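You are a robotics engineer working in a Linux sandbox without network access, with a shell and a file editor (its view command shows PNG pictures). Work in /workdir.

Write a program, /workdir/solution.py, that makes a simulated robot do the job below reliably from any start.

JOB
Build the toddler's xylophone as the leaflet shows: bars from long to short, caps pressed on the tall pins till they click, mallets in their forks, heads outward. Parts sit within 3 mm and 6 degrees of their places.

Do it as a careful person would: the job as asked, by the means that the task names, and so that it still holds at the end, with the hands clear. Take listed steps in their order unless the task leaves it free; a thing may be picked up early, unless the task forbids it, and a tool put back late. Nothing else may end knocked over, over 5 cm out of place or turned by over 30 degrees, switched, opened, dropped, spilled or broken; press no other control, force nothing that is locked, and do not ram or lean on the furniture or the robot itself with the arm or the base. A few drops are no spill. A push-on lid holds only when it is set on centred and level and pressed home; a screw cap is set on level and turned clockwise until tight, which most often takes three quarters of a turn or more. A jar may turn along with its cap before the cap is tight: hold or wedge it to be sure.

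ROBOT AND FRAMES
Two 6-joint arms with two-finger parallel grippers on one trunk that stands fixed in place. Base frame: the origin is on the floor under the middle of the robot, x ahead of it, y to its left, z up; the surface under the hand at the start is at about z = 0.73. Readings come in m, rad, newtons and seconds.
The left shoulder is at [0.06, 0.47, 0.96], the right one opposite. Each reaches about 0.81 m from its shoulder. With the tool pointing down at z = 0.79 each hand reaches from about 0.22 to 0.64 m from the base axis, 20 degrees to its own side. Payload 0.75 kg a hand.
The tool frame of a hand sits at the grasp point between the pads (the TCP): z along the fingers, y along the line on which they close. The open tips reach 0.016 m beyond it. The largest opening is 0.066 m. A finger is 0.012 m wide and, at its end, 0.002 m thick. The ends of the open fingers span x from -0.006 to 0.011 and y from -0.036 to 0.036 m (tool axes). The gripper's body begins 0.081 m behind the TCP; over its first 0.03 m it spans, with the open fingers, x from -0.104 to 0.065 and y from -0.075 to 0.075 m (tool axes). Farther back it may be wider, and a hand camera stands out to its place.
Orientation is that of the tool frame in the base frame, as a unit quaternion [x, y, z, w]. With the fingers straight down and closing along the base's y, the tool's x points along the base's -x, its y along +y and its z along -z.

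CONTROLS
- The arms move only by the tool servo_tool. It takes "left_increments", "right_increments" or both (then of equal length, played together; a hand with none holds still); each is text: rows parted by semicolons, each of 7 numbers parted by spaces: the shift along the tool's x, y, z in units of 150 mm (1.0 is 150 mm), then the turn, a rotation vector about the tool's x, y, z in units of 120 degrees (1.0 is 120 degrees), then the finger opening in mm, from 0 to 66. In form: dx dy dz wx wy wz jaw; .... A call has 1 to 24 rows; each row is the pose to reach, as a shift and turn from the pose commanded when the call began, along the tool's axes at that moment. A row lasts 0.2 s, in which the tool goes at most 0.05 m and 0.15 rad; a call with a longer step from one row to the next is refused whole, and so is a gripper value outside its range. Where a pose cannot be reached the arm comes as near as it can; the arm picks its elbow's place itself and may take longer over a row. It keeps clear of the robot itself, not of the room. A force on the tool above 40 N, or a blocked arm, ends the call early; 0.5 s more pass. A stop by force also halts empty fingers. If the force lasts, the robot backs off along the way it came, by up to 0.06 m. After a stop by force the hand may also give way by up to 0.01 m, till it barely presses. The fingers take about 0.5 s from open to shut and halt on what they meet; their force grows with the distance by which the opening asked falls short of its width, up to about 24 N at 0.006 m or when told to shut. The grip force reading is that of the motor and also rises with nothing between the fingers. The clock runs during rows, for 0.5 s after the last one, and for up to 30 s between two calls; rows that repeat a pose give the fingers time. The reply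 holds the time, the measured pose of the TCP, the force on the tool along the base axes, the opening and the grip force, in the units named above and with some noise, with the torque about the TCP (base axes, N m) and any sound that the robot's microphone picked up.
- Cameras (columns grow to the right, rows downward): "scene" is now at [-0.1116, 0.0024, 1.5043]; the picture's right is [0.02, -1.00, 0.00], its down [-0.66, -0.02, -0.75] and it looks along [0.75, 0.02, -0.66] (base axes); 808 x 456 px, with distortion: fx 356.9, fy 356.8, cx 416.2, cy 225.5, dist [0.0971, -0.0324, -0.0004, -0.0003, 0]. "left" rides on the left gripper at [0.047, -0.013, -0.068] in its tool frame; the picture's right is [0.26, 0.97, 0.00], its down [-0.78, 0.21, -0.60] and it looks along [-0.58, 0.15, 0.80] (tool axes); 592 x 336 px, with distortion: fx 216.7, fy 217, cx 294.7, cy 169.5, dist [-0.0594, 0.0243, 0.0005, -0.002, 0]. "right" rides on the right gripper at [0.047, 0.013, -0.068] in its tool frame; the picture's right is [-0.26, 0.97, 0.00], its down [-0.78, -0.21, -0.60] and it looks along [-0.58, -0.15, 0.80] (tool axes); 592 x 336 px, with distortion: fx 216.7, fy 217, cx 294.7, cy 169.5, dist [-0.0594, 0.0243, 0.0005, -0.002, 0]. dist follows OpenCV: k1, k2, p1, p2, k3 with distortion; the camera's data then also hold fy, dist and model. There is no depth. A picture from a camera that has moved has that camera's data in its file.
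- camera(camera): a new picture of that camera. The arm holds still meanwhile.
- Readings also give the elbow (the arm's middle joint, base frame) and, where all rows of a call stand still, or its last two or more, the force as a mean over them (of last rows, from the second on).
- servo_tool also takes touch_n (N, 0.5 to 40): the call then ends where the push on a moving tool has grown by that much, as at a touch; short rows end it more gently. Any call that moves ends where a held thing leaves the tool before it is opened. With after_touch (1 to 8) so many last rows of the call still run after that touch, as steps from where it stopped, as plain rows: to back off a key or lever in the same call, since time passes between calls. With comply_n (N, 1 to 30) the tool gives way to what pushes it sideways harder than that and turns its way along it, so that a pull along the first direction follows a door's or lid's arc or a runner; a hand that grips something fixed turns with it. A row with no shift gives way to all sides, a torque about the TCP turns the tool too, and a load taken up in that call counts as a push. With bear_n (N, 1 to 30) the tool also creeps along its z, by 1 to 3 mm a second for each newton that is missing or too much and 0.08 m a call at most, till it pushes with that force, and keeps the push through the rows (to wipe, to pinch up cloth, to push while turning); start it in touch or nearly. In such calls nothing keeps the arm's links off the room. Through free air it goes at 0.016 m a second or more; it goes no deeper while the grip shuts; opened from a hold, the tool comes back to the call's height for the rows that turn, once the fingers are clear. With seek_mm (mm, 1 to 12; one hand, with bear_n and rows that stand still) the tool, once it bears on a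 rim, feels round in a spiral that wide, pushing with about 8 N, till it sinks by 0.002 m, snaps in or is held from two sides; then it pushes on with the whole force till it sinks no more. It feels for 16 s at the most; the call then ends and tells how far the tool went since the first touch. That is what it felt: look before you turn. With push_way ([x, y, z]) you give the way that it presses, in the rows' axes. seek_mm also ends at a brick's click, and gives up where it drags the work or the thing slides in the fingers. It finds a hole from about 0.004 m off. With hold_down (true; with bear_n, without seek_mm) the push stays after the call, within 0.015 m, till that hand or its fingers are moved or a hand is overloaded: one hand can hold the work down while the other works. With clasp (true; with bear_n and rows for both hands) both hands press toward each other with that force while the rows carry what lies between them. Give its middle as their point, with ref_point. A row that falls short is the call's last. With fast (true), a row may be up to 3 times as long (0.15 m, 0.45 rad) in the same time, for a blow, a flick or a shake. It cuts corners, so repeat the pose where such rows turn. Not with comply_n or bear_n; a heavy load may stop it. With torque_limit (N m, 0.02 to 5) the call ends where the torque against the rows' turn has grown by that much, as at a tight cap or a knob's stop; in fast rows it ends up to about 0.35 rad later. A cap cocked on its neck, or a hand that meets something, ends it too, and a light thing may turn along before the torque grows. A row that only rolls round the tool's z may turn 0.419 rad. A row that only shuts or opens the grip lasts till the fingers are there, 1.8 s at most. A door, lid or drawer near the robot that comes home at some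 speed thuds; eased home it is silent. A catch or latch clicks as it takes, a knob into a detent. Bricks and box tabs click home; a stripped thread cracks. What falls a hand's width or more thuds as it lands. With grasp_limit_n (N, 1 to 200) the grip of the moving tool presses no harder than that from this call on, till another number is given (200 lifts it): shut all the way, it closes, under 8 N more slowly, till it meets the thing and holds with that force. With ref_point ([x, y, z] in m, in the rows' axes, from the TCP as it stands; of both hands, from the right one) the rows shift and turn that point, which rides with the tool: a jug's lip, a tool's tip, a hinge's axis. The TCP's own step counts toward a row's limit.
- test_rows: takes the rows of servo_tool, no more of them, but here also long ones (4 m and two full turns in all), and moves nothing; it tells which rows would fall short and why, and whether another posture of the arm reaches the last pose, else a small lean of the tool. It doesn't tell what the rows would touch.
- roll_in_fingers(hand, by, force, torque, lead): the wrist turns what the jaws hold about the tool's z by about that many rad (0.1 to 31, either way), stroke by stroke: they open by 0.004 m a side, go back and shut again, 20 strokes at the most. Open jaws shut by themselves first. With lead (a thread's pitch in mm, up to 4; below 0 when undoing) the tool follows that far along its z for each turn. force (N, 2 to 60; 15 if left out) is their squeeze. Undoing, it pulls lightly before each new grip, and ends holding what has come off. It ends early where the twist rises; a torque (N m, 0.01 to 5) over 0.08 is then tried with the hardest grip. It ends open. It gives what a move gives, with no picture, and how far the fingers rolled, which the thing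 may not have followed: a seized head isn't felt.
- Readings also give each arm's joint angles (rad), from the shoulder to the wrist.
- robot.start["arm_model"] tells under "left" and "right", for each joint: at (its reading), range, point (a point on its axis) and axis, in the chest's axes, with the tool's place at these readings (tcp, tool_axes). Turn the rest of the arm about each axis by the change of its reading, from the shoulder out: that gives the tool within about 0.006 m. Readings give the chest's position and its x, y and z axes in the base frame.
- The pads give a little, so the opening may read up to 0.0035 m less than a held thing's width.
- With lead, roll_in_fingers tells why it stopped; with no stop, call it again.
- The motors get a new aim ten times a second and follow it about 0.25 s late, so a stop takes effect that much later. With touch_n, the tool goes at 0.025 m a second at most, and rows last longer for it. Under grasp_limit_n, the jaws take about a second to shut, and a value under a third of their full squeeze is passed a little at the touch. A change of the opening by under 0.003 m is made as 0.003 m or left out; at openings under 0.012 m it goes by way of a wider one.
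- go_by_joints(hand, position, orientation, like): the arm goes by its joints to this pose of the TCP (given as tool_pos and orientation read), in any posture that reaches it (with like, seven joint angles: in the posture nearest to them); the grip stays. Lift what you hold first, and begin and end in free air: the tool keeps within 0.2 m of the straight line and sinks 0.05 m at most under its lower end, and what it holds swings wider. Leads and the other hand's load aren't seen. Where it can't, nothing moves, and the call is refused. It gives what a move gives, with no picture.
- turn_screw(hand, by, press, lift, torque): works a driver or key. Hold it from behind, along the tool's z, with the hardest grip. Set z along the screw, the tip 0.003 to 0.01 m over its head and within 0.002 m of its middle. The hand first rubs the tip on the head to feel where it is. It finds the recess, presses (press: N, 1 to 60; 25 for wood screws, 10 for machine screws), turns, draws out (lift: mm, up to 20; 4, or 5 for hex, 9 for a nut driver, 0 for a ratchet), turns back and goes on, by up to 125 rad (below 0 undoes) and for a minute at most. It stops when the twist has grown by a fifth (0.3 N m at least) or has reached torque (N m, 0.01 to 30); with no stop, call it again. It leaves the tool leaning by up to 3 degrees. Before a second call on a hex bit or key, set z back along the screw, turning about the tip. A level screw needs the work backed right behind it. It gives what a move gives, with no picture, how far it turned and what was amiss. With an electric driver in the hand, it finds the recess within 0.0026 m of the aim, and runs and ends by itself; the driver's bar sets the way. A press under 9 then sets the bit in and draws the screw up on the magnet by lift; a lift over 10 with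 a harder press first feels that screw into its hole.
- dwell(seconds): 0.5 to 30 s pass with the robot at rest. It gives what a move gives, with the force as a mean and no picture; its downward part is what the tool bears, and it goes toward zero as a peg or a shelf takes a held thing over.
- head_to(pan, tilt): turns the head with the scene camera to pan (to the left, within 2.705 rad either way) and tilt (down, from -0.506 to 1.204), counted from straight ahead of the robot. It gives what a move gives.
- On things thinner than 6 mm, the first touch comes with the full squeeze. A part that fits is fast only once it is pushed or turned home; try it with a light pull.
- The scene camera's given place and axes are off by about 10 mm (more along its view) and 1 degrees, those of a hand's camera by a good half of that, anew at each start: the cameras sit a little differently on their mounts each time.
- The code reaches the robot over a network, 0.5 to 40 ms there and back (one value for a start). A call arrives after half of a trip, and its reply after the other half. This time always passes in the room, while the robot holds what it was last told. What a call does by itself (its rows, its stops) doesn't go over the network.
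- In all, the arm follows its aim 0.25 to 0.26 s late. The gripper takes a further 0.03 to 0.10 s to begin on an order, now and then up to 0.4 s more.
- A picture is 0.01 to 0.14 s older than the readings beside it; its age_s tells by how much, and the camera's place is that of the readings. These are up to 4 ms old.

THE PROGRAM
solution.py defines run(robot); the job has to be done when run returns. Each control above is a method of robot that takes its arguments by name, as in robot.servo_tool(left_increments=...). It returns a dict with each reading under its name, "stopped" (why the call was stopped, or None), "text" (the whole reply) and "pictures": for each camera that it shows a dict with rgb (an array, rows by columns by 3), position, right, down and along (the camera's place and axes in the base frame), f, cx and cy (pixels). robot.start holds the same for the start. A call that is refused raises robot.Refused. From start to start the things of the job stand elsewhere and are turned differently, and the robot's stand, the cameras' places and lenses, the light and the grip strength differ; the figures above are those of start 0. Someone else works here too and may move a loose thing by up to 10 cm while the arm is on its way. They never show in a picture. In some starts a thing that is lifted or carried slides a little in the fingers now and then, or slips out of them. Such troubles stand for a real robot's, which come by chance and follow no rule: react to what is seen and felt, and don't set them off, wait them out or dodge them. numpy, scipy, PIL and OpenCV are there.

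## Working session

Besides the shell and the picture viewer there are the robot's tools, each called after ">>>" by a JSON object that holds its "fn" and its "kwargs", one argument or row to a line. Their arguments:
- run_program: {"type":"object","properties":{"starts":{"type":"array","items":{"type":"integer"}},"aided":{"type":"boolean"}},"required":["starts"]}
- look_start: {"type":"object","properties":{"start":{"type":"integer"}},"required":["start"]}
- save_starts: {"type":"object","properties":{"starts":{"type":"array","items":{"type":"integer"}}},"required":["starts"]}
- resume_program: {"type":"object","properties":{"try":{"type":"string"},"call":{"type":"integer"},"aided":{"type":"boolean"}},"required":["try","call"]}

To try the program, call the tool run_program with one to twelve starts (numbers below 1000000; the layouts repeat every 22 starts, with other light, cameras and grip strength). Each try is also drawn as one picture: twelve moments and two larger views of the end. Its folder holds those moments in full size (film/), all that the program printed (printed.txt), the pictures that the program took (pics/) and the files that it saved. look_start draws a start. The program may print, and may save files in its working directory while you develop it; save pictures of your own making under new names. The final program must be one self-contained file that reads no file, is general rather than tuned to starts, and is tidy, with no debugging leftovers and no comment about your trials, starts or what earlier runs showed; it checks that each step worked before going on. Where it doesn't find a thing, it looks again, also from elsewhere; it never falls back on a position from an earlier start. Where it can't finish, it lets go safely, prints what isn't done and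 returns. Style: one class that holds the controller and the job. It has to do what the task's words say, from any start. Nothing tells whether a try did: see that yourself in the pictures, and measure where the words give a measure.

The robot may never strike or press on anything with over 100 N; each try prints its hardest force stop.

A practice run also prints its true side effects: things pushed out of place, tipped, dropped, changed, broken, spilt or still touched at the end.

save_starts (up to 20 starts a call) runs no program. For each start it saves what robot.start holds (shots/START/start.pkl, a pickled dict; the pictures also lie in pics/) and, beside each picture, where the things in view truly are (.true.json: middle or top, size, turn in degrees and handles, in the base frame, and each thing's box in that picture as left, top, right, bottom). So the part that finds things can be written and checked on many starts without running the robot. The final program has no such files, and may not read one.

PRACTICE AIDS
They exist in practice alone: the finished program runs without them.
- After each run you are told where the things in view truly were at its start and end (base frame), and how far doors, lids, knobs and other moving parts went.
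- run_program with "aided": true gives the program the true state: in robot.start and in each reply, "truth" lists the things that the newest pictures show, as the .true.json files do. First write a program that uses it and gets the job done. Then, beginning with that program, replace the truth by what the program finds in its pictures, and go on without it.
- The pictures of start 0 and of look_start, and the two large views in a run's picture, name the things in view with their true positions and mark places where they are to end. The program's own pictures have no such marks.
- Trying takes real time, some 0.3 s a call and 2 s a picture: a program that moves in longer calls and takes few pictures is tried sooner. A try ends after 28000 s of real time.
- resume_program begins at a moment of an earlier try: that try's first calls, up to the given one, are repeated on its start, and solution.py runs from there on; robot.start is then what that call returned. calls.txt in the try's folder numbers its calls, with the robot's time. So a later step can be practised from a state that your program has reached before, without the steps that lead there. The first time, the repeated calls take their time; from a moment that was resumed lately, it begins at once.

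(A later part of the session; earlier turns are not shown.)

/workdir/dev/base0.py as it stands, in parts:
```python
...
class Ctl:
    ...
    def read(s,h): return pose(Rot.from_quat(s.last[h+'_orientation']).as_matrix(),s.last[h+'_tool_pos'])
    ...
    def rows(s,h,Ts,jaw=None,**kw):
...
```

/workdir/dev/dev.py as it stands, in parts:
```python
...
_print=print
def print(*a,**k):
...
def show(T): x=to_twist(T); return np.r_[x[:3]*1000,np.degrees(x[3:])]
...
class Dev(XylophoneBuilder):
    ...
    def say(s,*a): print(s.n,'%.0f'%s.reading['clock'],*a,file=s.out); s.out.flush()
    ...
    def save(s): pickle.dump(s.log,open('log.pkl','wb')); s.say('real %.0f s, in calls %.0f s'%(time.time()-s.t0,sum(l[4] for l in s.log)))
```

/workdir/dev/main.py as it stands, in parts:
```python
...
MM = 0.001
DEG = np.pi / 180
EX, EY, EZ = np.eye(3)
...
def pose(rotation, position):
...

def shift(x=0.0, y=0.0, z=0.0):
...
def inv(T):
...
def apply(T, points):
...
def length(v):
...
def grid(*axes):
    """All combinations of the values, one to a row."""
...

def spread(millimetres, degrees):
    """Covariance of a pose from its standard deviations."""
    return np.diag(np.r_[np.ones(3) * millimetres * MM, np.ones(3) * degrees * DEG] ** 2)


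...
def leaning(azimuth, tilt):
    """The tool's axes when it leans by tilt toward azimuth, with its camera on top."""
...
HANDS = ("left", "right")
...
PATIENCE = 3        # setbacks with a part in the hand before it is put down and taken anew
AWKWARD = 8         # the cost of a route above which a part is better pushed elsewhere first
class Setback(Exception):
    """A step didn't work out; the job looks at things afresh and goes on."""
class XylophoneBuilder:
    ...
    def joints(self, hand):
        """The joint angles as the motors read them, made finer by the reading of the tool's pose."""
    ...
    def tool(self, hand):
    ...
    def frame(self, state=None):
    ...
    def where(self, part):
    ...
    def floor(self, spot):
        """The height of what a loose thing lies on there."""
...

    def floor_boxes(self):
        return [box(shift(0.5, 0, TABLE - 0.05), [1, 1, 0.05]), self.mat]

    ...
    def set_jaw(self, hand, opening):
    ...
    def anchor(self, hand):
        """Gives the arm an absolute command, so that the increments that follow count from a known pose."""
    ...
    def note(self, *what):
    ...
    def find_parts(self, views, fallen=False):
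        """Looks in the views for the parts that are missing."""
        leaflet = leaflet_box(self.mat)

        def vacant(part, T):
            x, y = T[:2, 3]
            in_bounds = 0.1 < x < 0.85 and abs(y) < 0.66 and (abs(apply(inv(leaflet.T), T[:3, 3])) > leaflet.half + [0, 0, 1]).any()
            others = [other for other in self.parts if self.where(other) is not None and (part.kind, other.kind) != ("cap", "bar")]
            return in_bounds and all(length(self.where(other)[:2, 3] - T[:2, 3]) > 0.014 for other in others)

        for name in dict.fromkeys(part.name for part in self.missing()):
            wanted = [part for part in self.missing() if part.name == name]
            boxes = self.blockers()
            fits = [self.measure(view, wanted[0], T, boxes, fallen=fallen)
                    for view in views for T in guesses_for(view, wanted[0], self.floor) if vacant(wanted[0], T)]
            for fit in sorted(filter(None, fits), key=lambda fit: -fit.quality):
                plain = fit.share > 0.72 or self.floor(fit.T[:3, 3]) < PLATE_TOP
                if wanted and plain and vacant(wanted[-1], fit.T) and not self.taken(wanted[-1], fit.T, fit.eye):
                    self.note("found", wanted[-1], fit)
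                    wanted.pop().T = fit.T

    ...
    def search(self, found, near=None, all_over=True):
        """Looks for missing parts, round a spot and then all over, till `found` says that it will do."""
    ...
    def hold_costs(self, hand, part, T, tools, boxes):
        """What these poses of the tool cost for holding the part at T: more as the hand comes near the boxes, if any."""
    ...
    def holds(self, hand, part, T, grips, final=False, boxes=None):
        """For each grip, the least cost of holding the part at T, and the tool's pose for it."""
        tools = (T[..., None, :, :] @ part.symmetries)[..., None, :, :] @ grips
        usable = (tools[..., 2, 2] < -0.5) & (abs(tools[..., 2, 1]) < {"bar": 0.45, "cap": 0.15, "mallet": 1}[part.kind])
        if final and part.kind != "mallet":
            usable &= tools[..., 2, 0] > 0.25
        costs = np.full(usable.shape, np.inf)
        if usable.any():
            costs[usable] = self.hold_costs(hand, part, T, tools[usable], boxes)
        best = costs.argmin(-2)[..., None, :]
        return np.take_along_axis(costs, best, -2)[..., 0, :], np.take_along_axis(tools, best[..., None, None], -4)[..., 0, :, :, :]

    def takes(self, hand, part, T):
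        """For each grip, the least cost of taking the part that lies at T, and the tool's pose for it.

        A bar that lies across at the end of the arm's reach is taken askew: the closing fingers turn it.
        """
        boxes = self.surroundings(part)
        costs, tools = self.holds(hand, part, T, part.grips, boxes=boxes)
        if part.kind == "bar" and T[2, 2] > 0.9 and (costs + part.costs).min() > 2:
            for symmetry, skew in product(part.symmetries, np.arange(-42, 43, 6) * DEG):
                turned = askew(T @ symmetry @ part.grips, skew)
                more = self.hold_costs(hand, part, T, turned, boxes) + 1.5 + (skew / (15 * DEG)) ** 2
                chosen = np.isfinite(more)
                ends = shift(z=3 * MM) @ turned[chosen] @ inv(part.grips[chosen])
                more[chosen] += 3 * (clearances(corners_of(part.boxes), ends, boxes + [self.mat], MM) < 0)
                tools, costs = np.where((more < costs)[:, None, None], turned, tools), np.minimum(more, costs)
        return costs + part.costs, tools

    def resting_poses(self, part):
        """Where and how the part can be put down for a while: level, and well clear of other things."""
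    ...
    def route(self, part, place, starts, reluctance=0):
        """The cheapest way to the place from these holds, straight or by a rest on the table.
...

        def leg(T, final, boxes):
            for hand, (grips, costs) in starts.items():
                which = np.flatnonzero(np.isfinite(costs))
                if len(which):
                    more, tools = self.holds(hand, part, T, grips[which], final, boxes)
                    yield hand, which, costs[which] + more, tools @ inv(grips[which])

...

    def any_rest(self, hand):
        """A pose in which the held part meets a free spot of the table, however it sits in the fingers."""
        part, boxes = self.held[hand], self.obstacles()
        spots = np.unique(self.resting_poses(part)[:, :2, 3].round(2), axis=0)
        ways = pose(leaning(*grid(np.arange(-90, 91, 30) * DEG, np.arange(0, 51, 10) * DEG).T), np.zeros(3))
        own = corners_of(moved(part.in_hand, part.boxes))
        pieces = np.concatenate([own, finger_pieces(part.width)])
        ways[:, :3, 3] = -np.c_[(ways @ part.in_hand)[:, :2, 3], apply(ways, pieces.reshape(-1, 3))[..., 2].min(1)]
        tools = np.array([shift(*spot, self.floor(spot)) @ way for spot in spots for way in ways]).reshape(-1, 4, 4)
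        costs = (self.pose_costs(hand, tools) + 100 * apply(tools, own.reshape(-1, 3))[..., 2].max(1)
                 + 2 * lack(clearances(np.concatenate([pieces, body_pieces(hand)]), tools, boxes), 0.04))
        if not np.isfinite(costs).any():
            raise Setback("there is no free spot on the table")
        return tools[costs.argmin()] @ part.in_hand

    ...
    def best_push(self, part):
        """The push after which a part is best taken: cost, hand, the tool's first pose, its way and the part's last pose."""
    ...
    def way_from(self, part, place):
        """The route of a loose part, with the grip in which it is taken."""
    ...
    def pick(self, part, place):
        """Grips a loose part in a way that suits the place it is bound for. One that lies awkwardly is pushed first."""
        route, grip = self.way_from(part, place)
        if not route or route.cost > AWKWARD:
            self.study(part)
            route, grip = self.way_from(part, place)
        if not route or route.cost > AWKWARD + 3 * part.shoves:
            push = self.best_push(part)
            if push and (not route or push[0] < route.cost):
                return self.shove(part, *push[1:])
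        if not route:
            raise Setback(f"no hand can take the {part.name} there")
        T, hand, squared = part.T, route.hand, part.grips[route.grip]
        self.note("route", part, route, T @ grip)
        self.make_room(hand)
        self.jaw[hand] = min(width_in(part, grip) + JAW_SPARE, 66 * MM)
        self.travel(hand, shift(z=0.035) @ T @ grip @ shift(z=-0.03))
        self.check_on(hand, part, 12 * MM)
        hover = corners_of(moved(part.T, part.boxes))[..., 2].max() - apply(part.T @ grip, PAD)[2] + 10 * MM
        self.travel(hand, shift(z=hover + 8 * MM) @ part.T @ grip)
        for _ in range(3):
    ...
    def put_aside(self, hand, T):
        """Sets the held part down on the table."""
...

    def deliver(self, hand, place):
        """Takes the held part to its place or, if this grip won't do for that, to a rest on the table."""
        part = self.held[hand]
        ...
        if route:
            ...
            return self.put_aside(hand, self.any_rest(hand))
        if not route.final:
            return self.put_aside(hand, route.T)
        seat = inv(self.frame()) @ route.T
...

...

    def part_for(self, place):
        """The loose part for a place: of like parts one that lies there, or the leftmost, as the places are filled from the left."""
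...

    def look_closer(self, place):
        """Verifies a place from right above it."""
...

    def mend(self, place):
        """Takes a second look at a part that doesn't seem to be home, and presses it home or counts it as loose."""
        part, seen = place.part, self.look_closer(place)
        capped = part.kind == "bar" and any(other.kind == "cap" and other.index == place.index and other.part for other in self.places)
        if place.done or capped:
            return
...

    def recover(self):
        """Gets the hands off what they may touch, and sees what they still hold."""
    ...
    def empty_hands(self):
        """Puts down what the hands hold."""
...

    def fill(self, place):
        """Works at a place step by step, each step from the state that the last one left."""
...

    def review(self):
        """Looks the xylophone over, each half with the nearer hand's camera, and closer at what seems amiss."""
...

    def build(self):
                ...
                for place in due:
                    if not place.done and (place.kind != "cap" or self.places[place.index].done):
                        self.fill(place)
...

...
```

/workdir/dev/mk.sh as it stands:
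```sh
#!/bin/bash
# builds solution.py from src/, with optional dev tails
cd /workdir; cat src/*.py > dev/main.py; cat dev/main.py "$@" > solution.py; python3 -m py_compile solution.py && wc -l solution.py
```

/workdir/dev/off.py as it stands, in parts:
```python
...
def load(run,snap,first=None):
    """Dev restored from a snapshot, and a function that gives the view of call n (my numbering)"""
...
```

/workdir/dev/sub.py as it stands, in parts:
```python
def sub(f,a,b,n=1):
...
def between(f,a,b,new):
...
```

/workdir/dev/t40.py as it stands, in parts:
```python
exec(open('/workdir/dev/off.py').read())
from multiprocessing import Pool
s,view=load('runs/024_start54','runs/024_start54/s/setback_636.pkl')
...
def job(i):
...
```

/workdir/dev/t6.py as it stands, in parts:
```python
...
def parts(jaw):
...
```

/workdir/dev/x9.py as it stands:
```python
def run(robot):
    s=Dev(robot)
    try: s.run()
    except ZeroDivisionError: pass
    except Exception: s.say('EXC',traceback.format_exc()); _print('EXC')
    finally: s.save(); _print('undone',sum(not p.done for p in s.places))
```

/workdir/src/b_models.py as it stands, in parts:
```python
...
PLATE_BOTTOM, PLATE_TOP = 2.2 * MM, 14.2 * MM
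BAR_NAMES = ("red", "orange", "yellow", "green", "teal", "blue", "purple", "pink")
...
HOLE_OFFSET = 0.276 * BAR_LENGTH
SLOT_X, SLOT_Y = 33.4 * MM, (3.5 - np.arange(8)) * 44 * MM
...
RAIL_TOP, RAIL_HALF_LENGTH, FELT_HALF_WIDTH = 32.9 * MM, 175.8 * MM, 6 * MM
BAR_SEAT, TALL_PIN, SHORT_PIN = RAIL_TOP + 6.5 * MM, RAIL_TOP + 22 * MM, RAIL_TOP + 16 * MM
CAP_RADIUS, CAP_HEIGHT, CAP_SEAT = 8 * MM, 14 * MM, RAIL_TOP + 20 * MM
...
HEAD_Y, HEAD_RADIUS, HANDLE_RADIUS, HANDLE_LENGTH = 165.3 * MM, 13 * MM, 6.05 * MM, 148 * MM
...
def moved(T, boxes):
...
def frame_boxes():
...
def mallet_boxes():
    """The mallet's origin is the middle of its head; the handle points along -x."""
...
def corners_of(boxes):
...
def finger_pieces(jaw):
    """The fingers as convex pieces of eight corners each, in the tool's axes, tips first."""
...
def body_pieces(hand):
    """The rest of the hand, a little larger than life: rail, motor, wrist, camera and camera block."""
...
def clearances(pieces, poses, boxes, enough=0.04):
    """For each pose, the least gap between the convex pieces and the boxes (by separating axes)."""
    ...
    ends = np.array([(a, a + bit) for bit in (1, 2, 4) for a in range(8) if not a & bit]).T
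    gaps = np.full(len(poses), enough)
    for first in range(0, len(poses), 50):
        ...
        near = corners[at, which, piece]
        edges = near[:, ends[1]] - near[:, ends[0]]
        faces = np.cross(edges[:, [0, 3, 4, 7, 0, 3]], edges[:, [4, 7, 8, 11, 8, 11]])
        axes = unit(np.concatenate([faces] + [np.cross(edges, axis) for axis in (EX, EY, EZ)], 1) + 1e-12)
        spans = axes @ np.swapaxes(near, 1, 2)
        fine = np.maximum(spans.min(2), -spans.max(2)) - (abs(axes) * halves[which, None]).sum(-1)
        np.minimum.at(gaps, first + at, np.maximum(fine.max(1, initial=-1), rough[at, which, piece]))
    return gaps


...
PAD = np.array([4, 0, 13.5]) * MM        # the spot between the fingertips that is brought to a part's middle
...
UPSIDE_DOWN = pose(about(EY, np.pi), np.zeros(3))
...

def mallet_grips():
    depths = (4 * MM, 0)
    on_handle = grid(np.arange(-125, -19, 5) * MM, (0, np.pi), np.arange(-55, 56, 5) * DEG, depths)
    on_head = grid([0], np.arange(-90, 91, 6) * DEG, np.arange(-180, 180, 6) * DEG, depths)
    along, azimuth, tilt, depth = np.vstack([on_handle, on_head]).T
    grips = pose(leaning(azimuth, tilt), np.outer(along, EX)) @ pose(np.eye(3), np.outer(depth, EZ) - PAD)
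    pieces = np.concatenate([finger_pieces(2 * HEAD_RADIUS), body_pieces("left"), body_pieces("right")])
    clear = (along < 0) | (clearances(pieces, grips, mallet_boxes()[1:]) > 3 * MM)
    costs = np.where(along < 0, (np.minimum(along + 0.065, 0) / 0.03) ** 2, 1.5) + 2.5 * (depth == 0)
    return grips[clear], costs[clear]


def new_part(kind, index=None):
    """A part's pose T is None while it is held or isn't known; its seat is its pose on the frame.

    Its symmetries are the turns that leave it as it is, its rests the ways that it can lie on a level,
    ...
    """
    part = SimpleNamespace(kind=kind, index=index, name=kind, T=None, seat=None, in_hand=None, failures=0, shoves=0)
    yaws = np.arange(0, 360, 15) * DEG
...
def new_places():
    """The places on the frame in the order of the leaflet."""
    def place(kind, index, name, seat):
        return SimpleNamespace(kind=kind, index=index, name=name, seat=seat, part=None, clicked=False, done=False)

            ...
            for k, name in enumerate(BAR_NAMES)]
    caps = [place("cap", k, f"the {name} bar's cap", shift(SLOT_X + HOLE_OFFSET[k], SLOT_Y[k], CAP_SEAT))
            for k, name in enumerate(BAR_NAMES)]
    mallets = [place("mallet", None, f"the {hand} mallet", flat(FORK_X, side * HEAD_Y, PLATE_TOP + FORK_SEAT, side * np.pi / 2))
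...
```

```bash
cd /workdir; kill -- -$(cat /tmp/bash_jobs.1000/02e04af16ffd/pid); python3 - <<'EOF'
import sys; sys.path.insert(0,'/workdir/dev')
from sub import *
between('B','def mallet_grips():','def new_part','''def mallet_grips():
    """Grips on the handle and on the head, and a coarser set of shallow ones for a mallet that lies among things."""
    along, azimuth, tilt, depth = np.vstack([
        grid(np.arange(-65, -19, 5), (0, 180), np.arange(-55, 56, 5), [4]),
        grid([0], np.arange(-90, 91, 6), np.arange(-180, 180, 6), [4]),
        grid(np.arange(-125, -19, 15), (0, 180), np.arange(-55, 56, 10), [0]),
        grid([0], np.arange(-90, 91, 12), np.arange(-180, 180, 12), [0])]).T * np.c_[[MM, DEG, DEG, MM]]
    grips = pose(leaning(azimuth, tilt), np.outer(along, EX)) @ pose(np.eye(3), np.outer(depth, EZ) - PAD)
    pieces = np.concatenate([finger_pieces(2 * HEAD_RADIUS), body_pieces("left"), body_pieces("right")])
    clear = (along < 0) | (clearances(pieces, grips, mallet_boxes()[1:]) > 3 * MM)
    costs = np.where(along < 0, (np.minimum(along + 0.065, 0) / 0.03) ** 2, 1.5) + 2.5 * (depth == 0)
    return grips[clear], costs[clear]


''')
sub('A','''def spread(mill''','''def cheapest_few(costs, count):
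    """The numbers of the least costs that aren't endless."""
    return np.argsort(costs)[:min(count, np.isfinite(costs).sum())]


def spread(mill''')
between('F','''        def leg(T, final, boxes):''','''    def any_rest''','''        def legs(T, final, boxes, extra=0):
            for hand, (grips, costs) in starts.items():
                which = cheapest_few(costs, len(costs) if final else 200)
                if len(which):
                    more, tools = self.holds(hand, part, T, grips[which], final, boxes)
                    best = (costs[which] + more).argmin()
                    yield SimpleNamespace(cost=costs[which[best]] + more[best] + extra, hand=hand, grip=which[best],
                                          T=tools[best] @ inv(grips[which[best]]), final=final)

        def onward(T, boxes):
            chosen = [(hand, cheapest_few(costs, 200), costs) for hand, costs in ends.items()]
            return 1 + min((self.holds(hand, part, T, part.grips[which], boxes=boxes)[0] + costs[which]).min(initial=20)
                           for hand, which, costs in chosen)

        least = min(costs.min() for _, costs in starts.values())
        routes = list(legs(goal, True, at_first, reluctance))
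        if routes and min(route.cost for route in routes) > least + 2:
            ends = {hand: self.holds(hand, part, goal, part.grips, True, boxes)[0] + part.costs for hand in HANDS}
            rests = self.resting_poses(part)
            rough = np.array([min(route.cost for route in legs(T, False, None, onward(T, None))) for T in rests])
            for k in cheapest_few(rough, 40):
                if rough[k] > min(route.cost for route in routes) - 0.7:
                    break
                routes += legs(rests[k], False, at_first, onward(rests[k], boxes))
        return min((route for route in routes if np.isfinite(route.cost)), key=lambda route: route.cost, default=None)

''')
between('F','''        tools = (T[..., None, :, :] @ part.symmetries)''','''    def takes''','''        turned = T @ part.symmetries
        upward = np.einsum("si,gij->sgj", turned[:, 2, :3], grips[:, :3, :3])
        usable = (upward[..., 2] < -0.5) & (abs(upward[..., 1]) < {"bar": 0.45, "cap": 0.15, "mallet": 1}[part.kind])
        if final and part.kind != "mallet":
            usable &= upward[..., 0] > 0.25
        costs, (symmetry, grip) = np.full(usable.shape, np.inf), np.nonzero(usable)
        if usable.any():
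            costs[usable] = self.hold_costs(hand, part, T, turned[symmetry] @ grips[grip], boxes)
        return costs.min(0), turned[costs.argmin(0)] @ grips

''')
EOF
dev/mk.sh dev/dev.py dev/x9.py; cat > /tmp/p.py <<'EOF'
exec(open('/workdir/dev/t40.py').read().split("if __name__")[0])
import cProfile,resource
_print(len(s.parts[16].grips))
cProfile.run('for i in (0,1,2,3,14): _print(job(i))','/tmp/prof')
import pstats; pstats.Stats('/tmp/prof').sort_stats('cumtime').print_stats(22)
_print(resource.getrusage(0).ru_maxrss/1e3)
EOF
OMP_NUM_THREADS=1 timeout 500 python3 /tmp/p.py | cut -c1-150
```

```text
2039 solution.py
1048
0 [62.5 54.3 70.8] yaw 15 pitch 11: 0.0 True 5.3s
1 [ 31.7 190.3  51. ] yaw 52 pitch 0: 1.5 True 4.7s
2 [-27.6  59.5  58.2] yaw -67 pitch 10: 0.0 True 5.8s
3 [-74.8  54.7  27.5] yaw -70 pitch 8: 0.0 True 5.8s
14 [109.   72.8  57.5] yaw -107 pitch 19: 5.0 True 0.7s
Tue Dec 29 18:07:07 2026    /tmp/prof

         713751 function calls (713734 primitive calls) in 24.748 seconds

   Ordered by: cumulative time
   List reduced from 225 to 22 due to restriction <22>

   ncalls  tottime  percall  cumtime  percall filename:lineno(function)
        1    0.000    0.000   24.748   24.748 {built-in method builtins.exec}
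        1    0.000    0.000   24.747   24.747 <string>:1(<module>)
        5    0.001    0.000   24.747    4.949 <string>:23(job)
        5    0.001    0.000   22.328    4.466 <string>:1585(way_from)
       20    0.038    0.002   22.296    1.115 <string>:1398(holds)
       20    0.026    0.001   22.136    1.107 <string>:1386(hold_costs)
       58    1.150    0.020   21.944    0.378 <string>:275(clearances)
    14743   18.849    0.001   18.849    0.001 {method 'reduce' of 'numpy.ufunc' objects}
       10    0.000    0.000   14.616    1.462 <string>:1410(takes)
     7163    0.024    0.000   10.186    0.001 {method 'max' of 'numpy.ndarray' objects}
     3674    0.013    0.000    7.932    0.002 {method 'min' of 'numpy.ndarray' objects}
        5    0.000    0.000    7.707    1.541 <string>:1436(route)
       15    0.001    0.000    7.699    0.513 <string>:1446(legs)
     1979    2.819    0.001    2.828    0.001 <string>:55(apply)
        5    0.005    0.001    2.408    0.482 <string>:9(settle)
       85    0.028    0.000    2.400    0.028 <string>:11(drop)
      170    0.284    0.002    2.333    0.014 <string>:5(sd)
     1937    0.013    0.000    0.869    0.000 <string>:74(length)


121.396
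```

```bash
cd /workdir; python3 - <<'EOF'
import sys; sys.path.insert(0,'/workdir/dev')
from sub import *
between('B','''    gaps = np.full(len(poses), enough)''','''        edges = near[:, ends[1]]''','''    middles = pieces.mean(1)
    reach = length(pieces - middles[:, None]).max(1) + enough
    gaps = np.full(len(poses), enough)
    for first in range(0, len(poses), 100):
        in_boxes = back @ poses[first:first + 100, None]
        outside = np.maximum(abs(apply(in_boxes, middles)) - halves[:, None], 0)
        at, which, piece = np.nonzero(outside ** 2 @ np.ones(3) < reach ** 2)
        corners = np.swapaxes(apply(in_boxes[at, which], pieces[piece]), 0, 1).copy()
        rough = (np.maximum(corners.min(0), -corners.max(0)) - halves[which]).max(1)
        at, which, near, rough = (values[rough < enough] for values in (at, which, np.swapaxes(corners, 0, 1), rough))
''')
between('B','''        spans = axes @''','''    return gaps''','''        spans = near @ np.swapaxes(axes, 1, 2)
        fine = np.maximum(spans.min(1), -spans.max(1)) - (abs(axes) @ halves[which, :, None])[..., 0]
        np.minimum.at(gaps, first + at, np.maximum(fine.max(1), rough))
''')
EOF
dev/mk.sh dev/dev.py dev/x9.py; OMP_NUM_THREADS=1 timeout 500 python3 /tmp/p.py | cut -c1-150 | head -24
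cat > /tmp/q.py <<'EOF'
import glob,numpy as np
def ns(d):
    g={}; exec(''.join(open(f).read() for f in sorted(glob.glob(d+'/[ab]_*.py'))),g); return g
A,B=ns('/workdir/src_v24'),ns('/workdir/src')
rng=np.random.default_rng(0); P=A['from_twist'](np.c_[rng.uniform(-.2,.2,(3000,2)),rng.uniform(0,.2,3000),rng.normal(size=(3000,3))*2])
pc=np.concatenate([A['finger_pieces'](.03),A['body_pieces']('left')]); bx=A['frame_boxes']()
for e in (.004,.04):
    a,b=A['clearances'](pc,P,bx,e),B['clearances'](pc,P,bx,e); print(e,(b-a).min(),(b-a).max(),abs(b-a)[a<.5*e].max())
print(B['clearances'](pc,P[:0],bx),B['clearances'](pc,A['shift'](z=3)[None],bx))
EOF
python3 /tmp/q.py
```

```text
2042 solution.py
1048
0 [62.5 54.3 70.8] yaw 15 pitch 11: 0.0 True 0.6s
1 [ 31.7 190.3  51. ] yaw 52 pitch 0: 1.5 True 0.5s
2 [-27.6  59.5  58.2] yaw -67 pitch 10: 0.0 True 0.6s
3 [-74.8  54.7  27.5] yaw -70 pitch 8: 0.0 True 0.8s
14 [109.   72.8  57.5] yaw -107 pitch 19: 5.0 True 0.2s
Tue Dec 29 18:07:31 2026    /tmp/prof

         414669 function calls (414652 primitive calls) in 5.151 seconds

   Ordered by: cumulative time
   List reduced from 230 to 22 due to restriction <22>

   ncalls  tottime  percall  cumtime  percall filename:lineno(function)
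        1    0.000    0.000    5.151    5.151 {built-in method builtins.exec}
        1    0.000    0.000    5.151    5.151 <string>:1(<module>)
        5    0.001    0.000    5.150    1.030 <string>:23(job)
        5    0.001    0.000    2.810    0.562 <string>:1588(way_from)
       20    0.029    0.001    2.782    0.139 <string>:1401(holds)
       20    0.025    0.001    2.634    0.132 <string>:1389(hold_costs)
       58    0.907    0.016    2.444    0.042 <string>:275(clearances)
        5    0.004    0.001    2.330    0.466 <string>:9(settle)
       85    0.023    0.000    2.322    0.027 <string>:11(drop)
      170    0.305    0.002    2.263    0.013 <string>:5(sd)
0.004 -2.7755575615628914e-17 2.7755575615628914e-17 2.7755575615628914e-17
0.04 -2.7755575615628914e-17 0.005283175007609331 2.7755575615628914e-17
[] [0.04]
```

```bash
cd /workdir; time OMP_NUM_THREADS=1 timeout 500 python3 dev/t40.py 240
```

```text
17 [115.6  45.8  13.7] yaw -157 pitch -27: NONE push None 0.1s
31 [126.7  14.3  23.5] yaw -118 pitch -3: NONE push None 0.1s
51 [135.8  62.2  13.7] yaw 92 pitch 3: NONE push None 1.3s
56 [83.8  0.2 54.5] yaw 1 pitch 9: NONE push None 0.4s
97 [60.6 87.6 53.5] yaw 179 pitch 18: NONE push None 3.3s
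110 [122.2  69.1  27.3] yaw -111 pitch -27: 8.3 False push 7.8 4.2s
117 [115.8  25.2  13.5] yaw -129 pitch 3: NONE push None 0.2s
120 [114.8  12.1  47. ] yaw 90 pitch 16: NONE push 8.4 1.6s
133 [125.9  99.   13.8] yaw 128 pitch -11: NONE push None 0.2s
134 [141.8 101.7  34.2] yaw -164 pitch -27: NONE push None 0.2s
159 [118.5  88.3  13.5] yaw 127 pitch -15: NONE push None 0.3s
201 [137.  107.2  25.7] yaw -172 pitch -27: NONE push None 0.2s
208 [138.2 137.2  42. ] yaw 75 pitch -4: NONE push None 0.2s
210 [ 97.8 125.4  57.5] yaw 136 pitch 19: 9.1 False push None 7.6s
215 [156.6  -6.4  13.5] yaw -5 pitch -18: 8.0 False push None 3.3s
234 [118.   80.8  13.7] yaw 100 pitch 3: NONE push None 1.0s
240 none 13 stuck 12 time 0.8991666666666666
real	2m56.843s
user	5m34.064s
sys	0m13.438s
```

```bash
cd /workdir; time OMP_NUM_THREADS=1 timeout 500 python3 dev/t16.py 10 | cut -c1-220
```

```text
START 10
   red ba 0.2s  r 1.1 (592,-326 az2 t20 l0.25)sk-0 u5>(281,-57 az-105 t20 l0.27) l 0.0 (281,-55 az-105 t30 l0.35)sk-0 u5>(545,119 az0 t30 l0.36)
   orange 0.1s  l 0.0 (380,252 az-82 t30 l0.24)sk0 u5>(545,75 az0 t30 l0.26)
   yellow 0.0s  l 0.5 (605,376 az21 t35 l0.19)sk0 u-5>(534,31 az0 t35 l0.17)
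   green  0.0s  r 0.8 (373,-261 az78 t40 l0.36)sk-0 u-5>(534,-13 az0 t40 l0.12)
   teal b 0.1s  r 0.1 (419,-394 az145 t35 l0.45)sk-0 u5>(544,-57 az0 t35 l0.23)
   blue b 0.3s  l 1.4 (592,255 az11 t20 l0.34)sk0 u5>(283,-0 az180 t20 l0.20) r 0.2 (283,-0 az180 t20 l0.20)sk0 u5>(547,-101 az0 t20 l0.26)
   purple 0.0s  r 0.1 (543,-512 az28 t22 l0.21)sk0 u5>(547,-145 az0 t20 l0.36)
   pink b 0.3s  l 1.4 (490,399 az91 t20 l0.51)sk0 u5>(283,-0 az180 t20 l0.20) r 0.2 (283,-0 az180 t20 l0.20)sk0 u5>(547,-189 az0 t20 l0.45)
   cap 0.0s  l 2.8 (722,253 az0 t40 l0.02)>(583,119 az0 t40 l0.33)
   cap 0.0s  l 1.2 (359,149 az0 t30 l0.26)>(581,36 az-30 t30 l0.13)
   cap 0.1s  r 0.3 (379,91 az75 t30 l0.20)>(581,-66 az60 t30 l0.20)
   cap 0.0s  r 0.4 (697,-296 az30 t35 l0.17)>(573,-101 az0 t35 l0.29)
   cap 0.1s  r 0.1 (501,-410 az120 t25 l0.42)>(572,-189 az0 t25 l0.43)
   mallet 0.1s  l 4.8 (672,139 az-57 t44 l0.02)>(441,139 az-76 t37 l0.22)
   mallet 0.2s  r 2.2 (672,-209 az58 t41 l0.11)>(440,-209 az80 t35 l0.32)
real	0m2.216s
user	0m2.040s
sys	0m0.096s
```

```bash
cd /workdir; python3 - <<'EOF'
import sys; sys.path.insert(0,'/workdir/dev')
from sub import *
sub('B','''in_hand=None, failures=0, shoves=0)''','''in_hand=None, failures=0, shoves=0, snags=0)''')
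sub('B','''seat=seat, part=None, clicked=False, done=False)''','''seat=seat, part=None, meant=None, clicked=False, done=False)''')
sub('B','''    """The places on the frame in the order of the leaflet."""''','''    """The places on the frame in the order of the leaflet. The caps go on from the middle outward."""''')
sub('B','''    caps = [place("cap", k, f"the {name} bar's cap", shift(SLOT_X + HOLE_OFFSET[k], SLOT_Y[k], CAP_SEAT))
            for k, name in enumerate(BAR_NAMES)]''','''    caps = [place("cap", k, f"the {BAR_NAMES[k]} bar's cap", shift(SLOT_X + HOLE_OFFSET[k], SLOT_Y[k], CAP_SEAT))
            for k in (3, 4, 2, 5, 1, 6, 0, 7)]''')
sub('D','''    def floor_boxes(self):''','''    def on_frame(self, spot):
        return self.floor(spot) == PLATE_TOP

    def floor_boxes(self):''')
sub('E','''plain = fit.share > 0.72 or self.floor(fit.T[:3, 3]) < PLATE_TOP''','''plain = fit.share > 0.72 or not self.on_frame(fit.T[:3, 3])''')
sub('G','''        if not route:
            raise Setback(f"no hand''','''        if not route:
            part.snags += 1
            raise Setback(f"no hand''')
between('G','''    def deliver(self''','''        if not route.final:''','''    def deliver(self, hand, place, aside=False):
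        """Takes the held part to its place or, if this grip won't do for that, to a rest on the table."""
        part = self.held[hand]
        reluctance = 50 * (aside or part.failures >= PATIENCE)
        route = self.route(part, place, {hand: (inv(part.in_hand)[None], np.zeros(1))}, reluctance)
        if route:
            self.note("route", part, route, route.T @ inv(part.in_hand))
        if not route or (route.final and (aside or part.failures > PATIENCE)):
            return self.put_aside(hand, self.any_rest(hand))
''')
between('H','''    def part_for''','''    def look_closer''','''    def loose_for(self, place):
        return [part for part in self.parts if part.kind == place.kind and part.index in (None, place.index) and part.seat is None]

    def part_for(self, place):
        """The part to go on with. Like parts are dealt out to their places from left to right."""
        like = self.loose_for(place)
        self.search(lambda: any(part.T is not None for part in like))
        known = sorted((part for part in like if part.T is not None), key=lambda part: -part.T[1, 3])
        if not known:
            raise Setback(f"{place.name} can't be found")
        rank = sum(other.kind == place.kind and not other.part and other.seat[1, 3] > place.seat[1, 3] for other in self.places)
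        place.meant = min(enumerate(known), key=lambda entry: (
            entry[1].snags > 4, entry[1] is not place.meant, not self.on_frame(entry[1].T[:3, 3]), abs(entry[0] - rank)))[1]
        return place.meant

    def capped(self, bar):
        return any(place.kind == "cap" and place.index == bar.index and place.part for place in self.places)

    def buried(self, cap, place):
        """Tells whether a cap is gone from sight, or lies on the plate where the fingers don't get at it."""
        return cap.T is None or (self.on_frame(cap.T[:3, 3]) and cap.T[2, 3] < RAIL_TOP and not self.way_from(cap, place)[0])

    def take_off(self, part, place):
        """Takes a loose part off the frame and sets it on the table."""
        def step(hand):
            if hand:
                return self.deliver(hand, place, aside=True)
            self.search(lambda: part.T is not None, self.last_seen)
            if part.T is None:
                raise Setback(f"the {part.name} can't be found")
            self.pick(part, place)

        self.persist(place, step, lambda: part.T is not None and not self.on_frame(part.T[:3, 3]), 10)

    def dig_out(self, cap, place, spot):
        """Lifts off uncapped bars, the nearest first, till a fallen cap can be taken out. Then puts them back."""
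        bars = self.places[:len(BAR_NAMES)]
        while self.buried(cap, place):
            y, span = (spot[1], 1.0) if cap.T is None else (cap.T[1, 3], 0.07)
            gaps = [abs(self.where(bar.part)[1, 3] - y) if bar.done and not self.capped(bar) else np.inf for bar in bars]
            if min(gaps) > span:
                break
            bar = bars[np.argmin(gaps)]
            part, there = bar.part, self.where(bar.part)
            part.T, part.seat, bar.part, bar.done = there, None, None, False
            self.take_off(part, bar)
            self.search(lambda: cap.T is not None, there[:3, 3], all_over=False)
        if cap.T is not None and self.on_frame(cap.T[:3, 3]):
            self.take_off(cap, place)
        for bar in bars:
            if not bar.done:
                self.fill(bar)

    def track_down(self, place):
        """Finds the part that was last lost from sight, and digs it out if it is a cap among the bars."""
        like, spot, self.last_seen = self.loose_for(place), self.last_seen, None
        self.search(lambda: all(part.T is not None for part in like), spot)
        for part in like:
            if part.kind == "cap" and part.snags <= 4 and self.buried(part, place):
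                part.snags += 3
                self.dig_out(part, place, spot)

''')
sub('H','''        capped = part.kind == "bar" and any(other.kind == "cap" and other.index == place.index and other.part for other in self.places)
        if place.done or capped:''','''        if place.done or (part.kind == "bar" and self.capped(place)):''')
between('H','''    def fill(self''','''    def review''','''    def persist(self, place, step, finished, most=30):
        """Takes steps till the work is finished. Each starts from what the last one left, and is told which hand is full."""
        self.mishaps = []
        for _ in range(most):
            try:
                step(next((hand for hand in HANDS if self.held[hand]), None))
            except (Setback, ValueError) as setback:
                print(f"{place.name}: {setback}")
                self.recover()
            if finished():
                return
        self.empty_hands()

    def fill(self, place):
        def step(hand):
            if hand:
                self.deliver(hand, place)
            elif place.part:
                self.mend(place)
            elif self.last_seen is not None:
                self.track_down(place)
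            else:
                self.pick(self.part_for(place), place)

        self.persist(place, step, lambda: place.done or not self.ready(place))

    def ready(self, place):
        return place.kind != "cap" or self.places[place.index].done

''')
sub('H','''if not place.done and (place.kind != "cap" or self.places[place.index].done):''','''if not place.done and self.ready(place):''')
EOF
grep -n "last_seen" src/*.py | cut -c1-170
```

```text
src/d_control.py:41:        self.last_seen = None
src/g_job.py:18:            self.last_seen = before[:3, 3]
src/g_job.py:63:        part.T, part.shoves, self.last_seen = None, part.shoves + 1, end[:3, 3]
src/g_job.py:111:            self.last_seen = apply(self.tool(hand), PAD)
src/h_run.py:31:            self.search(lambda: part.T is not None, self.last_seen)
src/h_run.py:59:        like, spot, self.last_seen = self.loose_for(place), self.last_seen, None
src/h_run.py:83:        self.last_seen = self.where(part)[:3, 3]
src/h_run.py:130:            elif self.last_seen is not None:
```

```bash
cd /workdir; python3 - <<'EOF'
import sys; sys.path.insert(0,'/workdir/dev')
from sub import *
sub('G','''            part.snags += 1
            raise''','''            part.snags, self.last_seen = part.snags + 1, part.T[:3, 3]
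            raise''')
sub('H','''        return cap.T is None or (self.on_frame(cap.T[:3, 3]) and cap.T[2, 3] < RAIL_TOP and not self.way_from(cap, place)[0])
''','''        if cap.T is None or not self.on_frame(cap.T[:3, 3]) or cap.T[2, 3] > BAR_SEAT + 5 * MM:
            return cap.T is None
        route = self.way_from(cap, place)[0]
        return not route or route.cost > AWKWARD
''')
EOF
cat > dev/x11.py <<'EOF'
class Dropper(Dev):
    P=dict(bar=.25,cap=.35,mallet=1); most=3; drop_hand=None; quota=0
    def fill(s,place):
        s.quota=int(np.random.random()<s.P[place.kind] and not getattr(place,'had',0)); place.had=1; super().fill(place)
    def dig_out(s,cap,place,spot): s.say('DIG',cap.T is not None and show(cap.T),spot*1000); super().dig_out(cap,place,spot); s.say('DUG',cap.T is not None and show(cap.T))
    def note(s,what,*a):
        if what=='gripped': a[1].fresh=True
        if what=='route': s.final=a[1].final
        super().note(what,*a)
    def travel(s,hand,goal):
        p=s.held[hand]
        if p and getattr(p,'fresh',0) and s.quota and (s.final or np.random.random()<.3):
            if not s.anchored[hand]: s.anchor(hand)
            s.drop_hand=hand; s.quota=0
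        if p: p.fresh=False
        super().travel(hand,goal)
    def call(s,c,**k):
        h=s.drop_hand
        if not(h and c=='servo_tool'): return super().call(c,**k)
        s.drop_hand=None; rows=k[h+'_increments'].split('; '); p=s.held[h]; n=len(rows)
        j=np.random.randint(1 if p.kind=='mallet' else n//3,max(n-2,n//3+2))
        k[h+'_increments']='; '.join(rows[:j]+[r.rsplit(' ',1)[0]+' %.1f'%(p.width*1000+8) for r in rows[j:j+2]])
        super().call(c,**k); s.command[h],s.anchored[h]=s.joints(h),False; s.set_jaw(h,0)
        raise Setback('DROP %s row %d of %d at %s'%(p.name,j,n,apply(inv(s.frame()),apply(s.tool(h),PAD))*1000))
def run(robot):
    s=Dropper(robot)
    try: s.run()
    except ZeroDivisionError: pass
    except Exception: s.say('EXC',traceback.format_exc()); _print('EXC')
    finally: s.save(); _print('undone',sum(not p.done for p in s.places))
EOF
cat > dev/t41.py <<'EOF'
exec(open('/workdir/dev/off.py').read())
from multiprocessing import Pool
s,view=load('runs/024_start54','runs/024_start54/s/fill_359.pkl')
for p in s.parts: p.snags=0
def job(i):
    rng=np.random.default_rng(i); cap=s.parts[8]; F=s.frame(); place=[p for p in new_places() if p.kind=='cap'][0]
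    seats=[p.seat for p in s.parts[:8]]
    while True:
        way=[cap.rests[0],cap.rests[0]@UPSIDE_DOWN,cap.rests[rng.integers(1,25)]][rng.choice(3,p=[.5,.1,.4])]
        cap.T=F@shift(rng.uniform(-.03,.09),rng.uniform(-.17,.17),PLATE_TOP)@way
        if clearances(corners_of(cap.boxes),cap.T[None],moved(F,frame_boxes()[1:]))[0]>0.0008: break
    txt='%s up %.0f:'%(apply(inv(F),cap.T[:3,3])*1000,cap.T[2,2]); n=0
    while True:
        r=s.way_from(cap,place)[0]; txt+=' %s'%(r and '%.1f'%r.cost)
        if r and r.cost<=AWKWARD: break
        g=[abs(s.where(p)[1,3]-cap.T[1,3]) if p.seat is not None else 9 for p in s.parts[:8]]
        if min(g)>.07:
            p=s.best_push(cap); txt+=' push %s'%(p and '%.1f'%p[0]); break
        s.parts[np.argmin(g)].seat=None; n+=1
    for p,t in zip(s.parts,seats): p.seat=t
    return txt,n
if __name__=='__main__':
    _print([p.seat is not None for p in s.parts])
    with Pool(2) as P: R=P.map(job,range(int(sys.argv[1])),1)
    for r,n in R:
        if 'push' in r: _print(r)
    _print(np.bincount([n for r,n in R]))
EOF
dev/mk.sh dev/dev.py dev/x11.py; time OMP_NUM_THREADS=1 timeout 500 python3 dev/t41.py 150
```

```text
2133 solution.py
[True, True, True, True, True, True, True, True, False, False, False, False, True, False, False, False, False, False]
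[  87.1 -142.5   21.2] up -1: None None None push 2.0
[ 14.3 -42.7  21.2] up 1: None None None None None push None
[ 16.9 -21.1  22.2] up 0: None None None None push None
[ 88.2 -72.7  22.2] up 0: None None None None push None
[ 87.7 -26.   22.2] up 0: None None None None push None
[12.5 97.1 22.2] up 0: None None None None push 1.4
[35.8 45.7 22.2] up 0: None None None None None push 2.3
[24.1 50.  22.2] up 0: None None None None push 3.7
[  9.5 127.8  21.2] up 1: None None None None push 1.7
[ 32.3 -79.8  21.2] up -1: None None None None push 0.4
[ 15.3 -60.2  21.2] up -1: None None None None push None
[13.1 87.2 21.2] up -1: None None None None None push 2.9
[  81.  -138.9   21.2] up 1: None None None push None
[56.4 45.8 21.2] up 1: None None None None None push 4.1
[  83.  -149.7   22.2] up 0: None None None push None
[17.  42.1 21.2] up -1: None None None None None push None
[  9.7 147.3  22.2] up 0: None None None push 0.3
[18.8 87.8 22.2] up 0: None None None None None push 2.6
[ -19.  -115.    22.2] up 0: None None None None push 0.4
[88.7 -1.8 21.2] up 1: None None None None None push None
[50.1 84.9 22.2] up 0: None None None None None push None
[  8.7 158.2  22.2] up 0: None None None push 4.1
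[51.9 75.1 22.2] up 0: None None None None push 3.8
[ 32.2 114.6  22.2] up 0: None None None None push 0.5
[  80.8 -157.8   21.2] up 1: None None None push 1.3
[ 82.7 -93.9  21.2] up 1: None None None None push None
[ 16.2 -69.   21.2] up 1: None None None None push 10.3
[ 32.2 -27.8  22.2] up 0: None None None None push 2.8
[ 25.1 -22.2  21.2] up -1: None None None None push 1.8
[86.7 -0.5 21.2] up 1: None None None None None push None
[35.8 -3.5 22.2] up 0: None None None None None push 1.0
[-21.3 -71.   22.2] up 0: None None None None push 1.7
[  26.5 -159.5   22.2] up 0: None None None push 3.3
[ 25.7 133.1  22.2] up 0: None None None None push 0.6
[-17.6 -71.7  22.2] up 0: None None None None push 2.7
[24.7 -1.9 21.2] up -1: None None None None None push 2.4
[89.9 -1.1 21.2] up 1: None None None None None push None
[ 35.3 109.2  22.2] up 0: None None None None push 0.9
[  82.7 -109.3   22.2] up 0: None None None None push None
[  16.8 -108.9   21.2] up 1: None None None None push None
[  5.9 139.4  21.2] up 1: None None None push 2.5
[-24.4  45.2  22.2] up 0: None None None None None push None
[13.3 25.9 21.2] up -1: None None None None push None
[ 30.7 151.5  22.2] up 0: None None None push 0.4
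[21.2 42.6 21.2] up 1: None None None None None push None
[ 37.3 149.1  22.2] up 0: None None None push 0.4
[47.4 37.7 22.2] up 0: None None None None push 2.3
[ 3 40 69 24 14]
real	0m47.833s
user	1m32.904s
sys	0m0.633s
```

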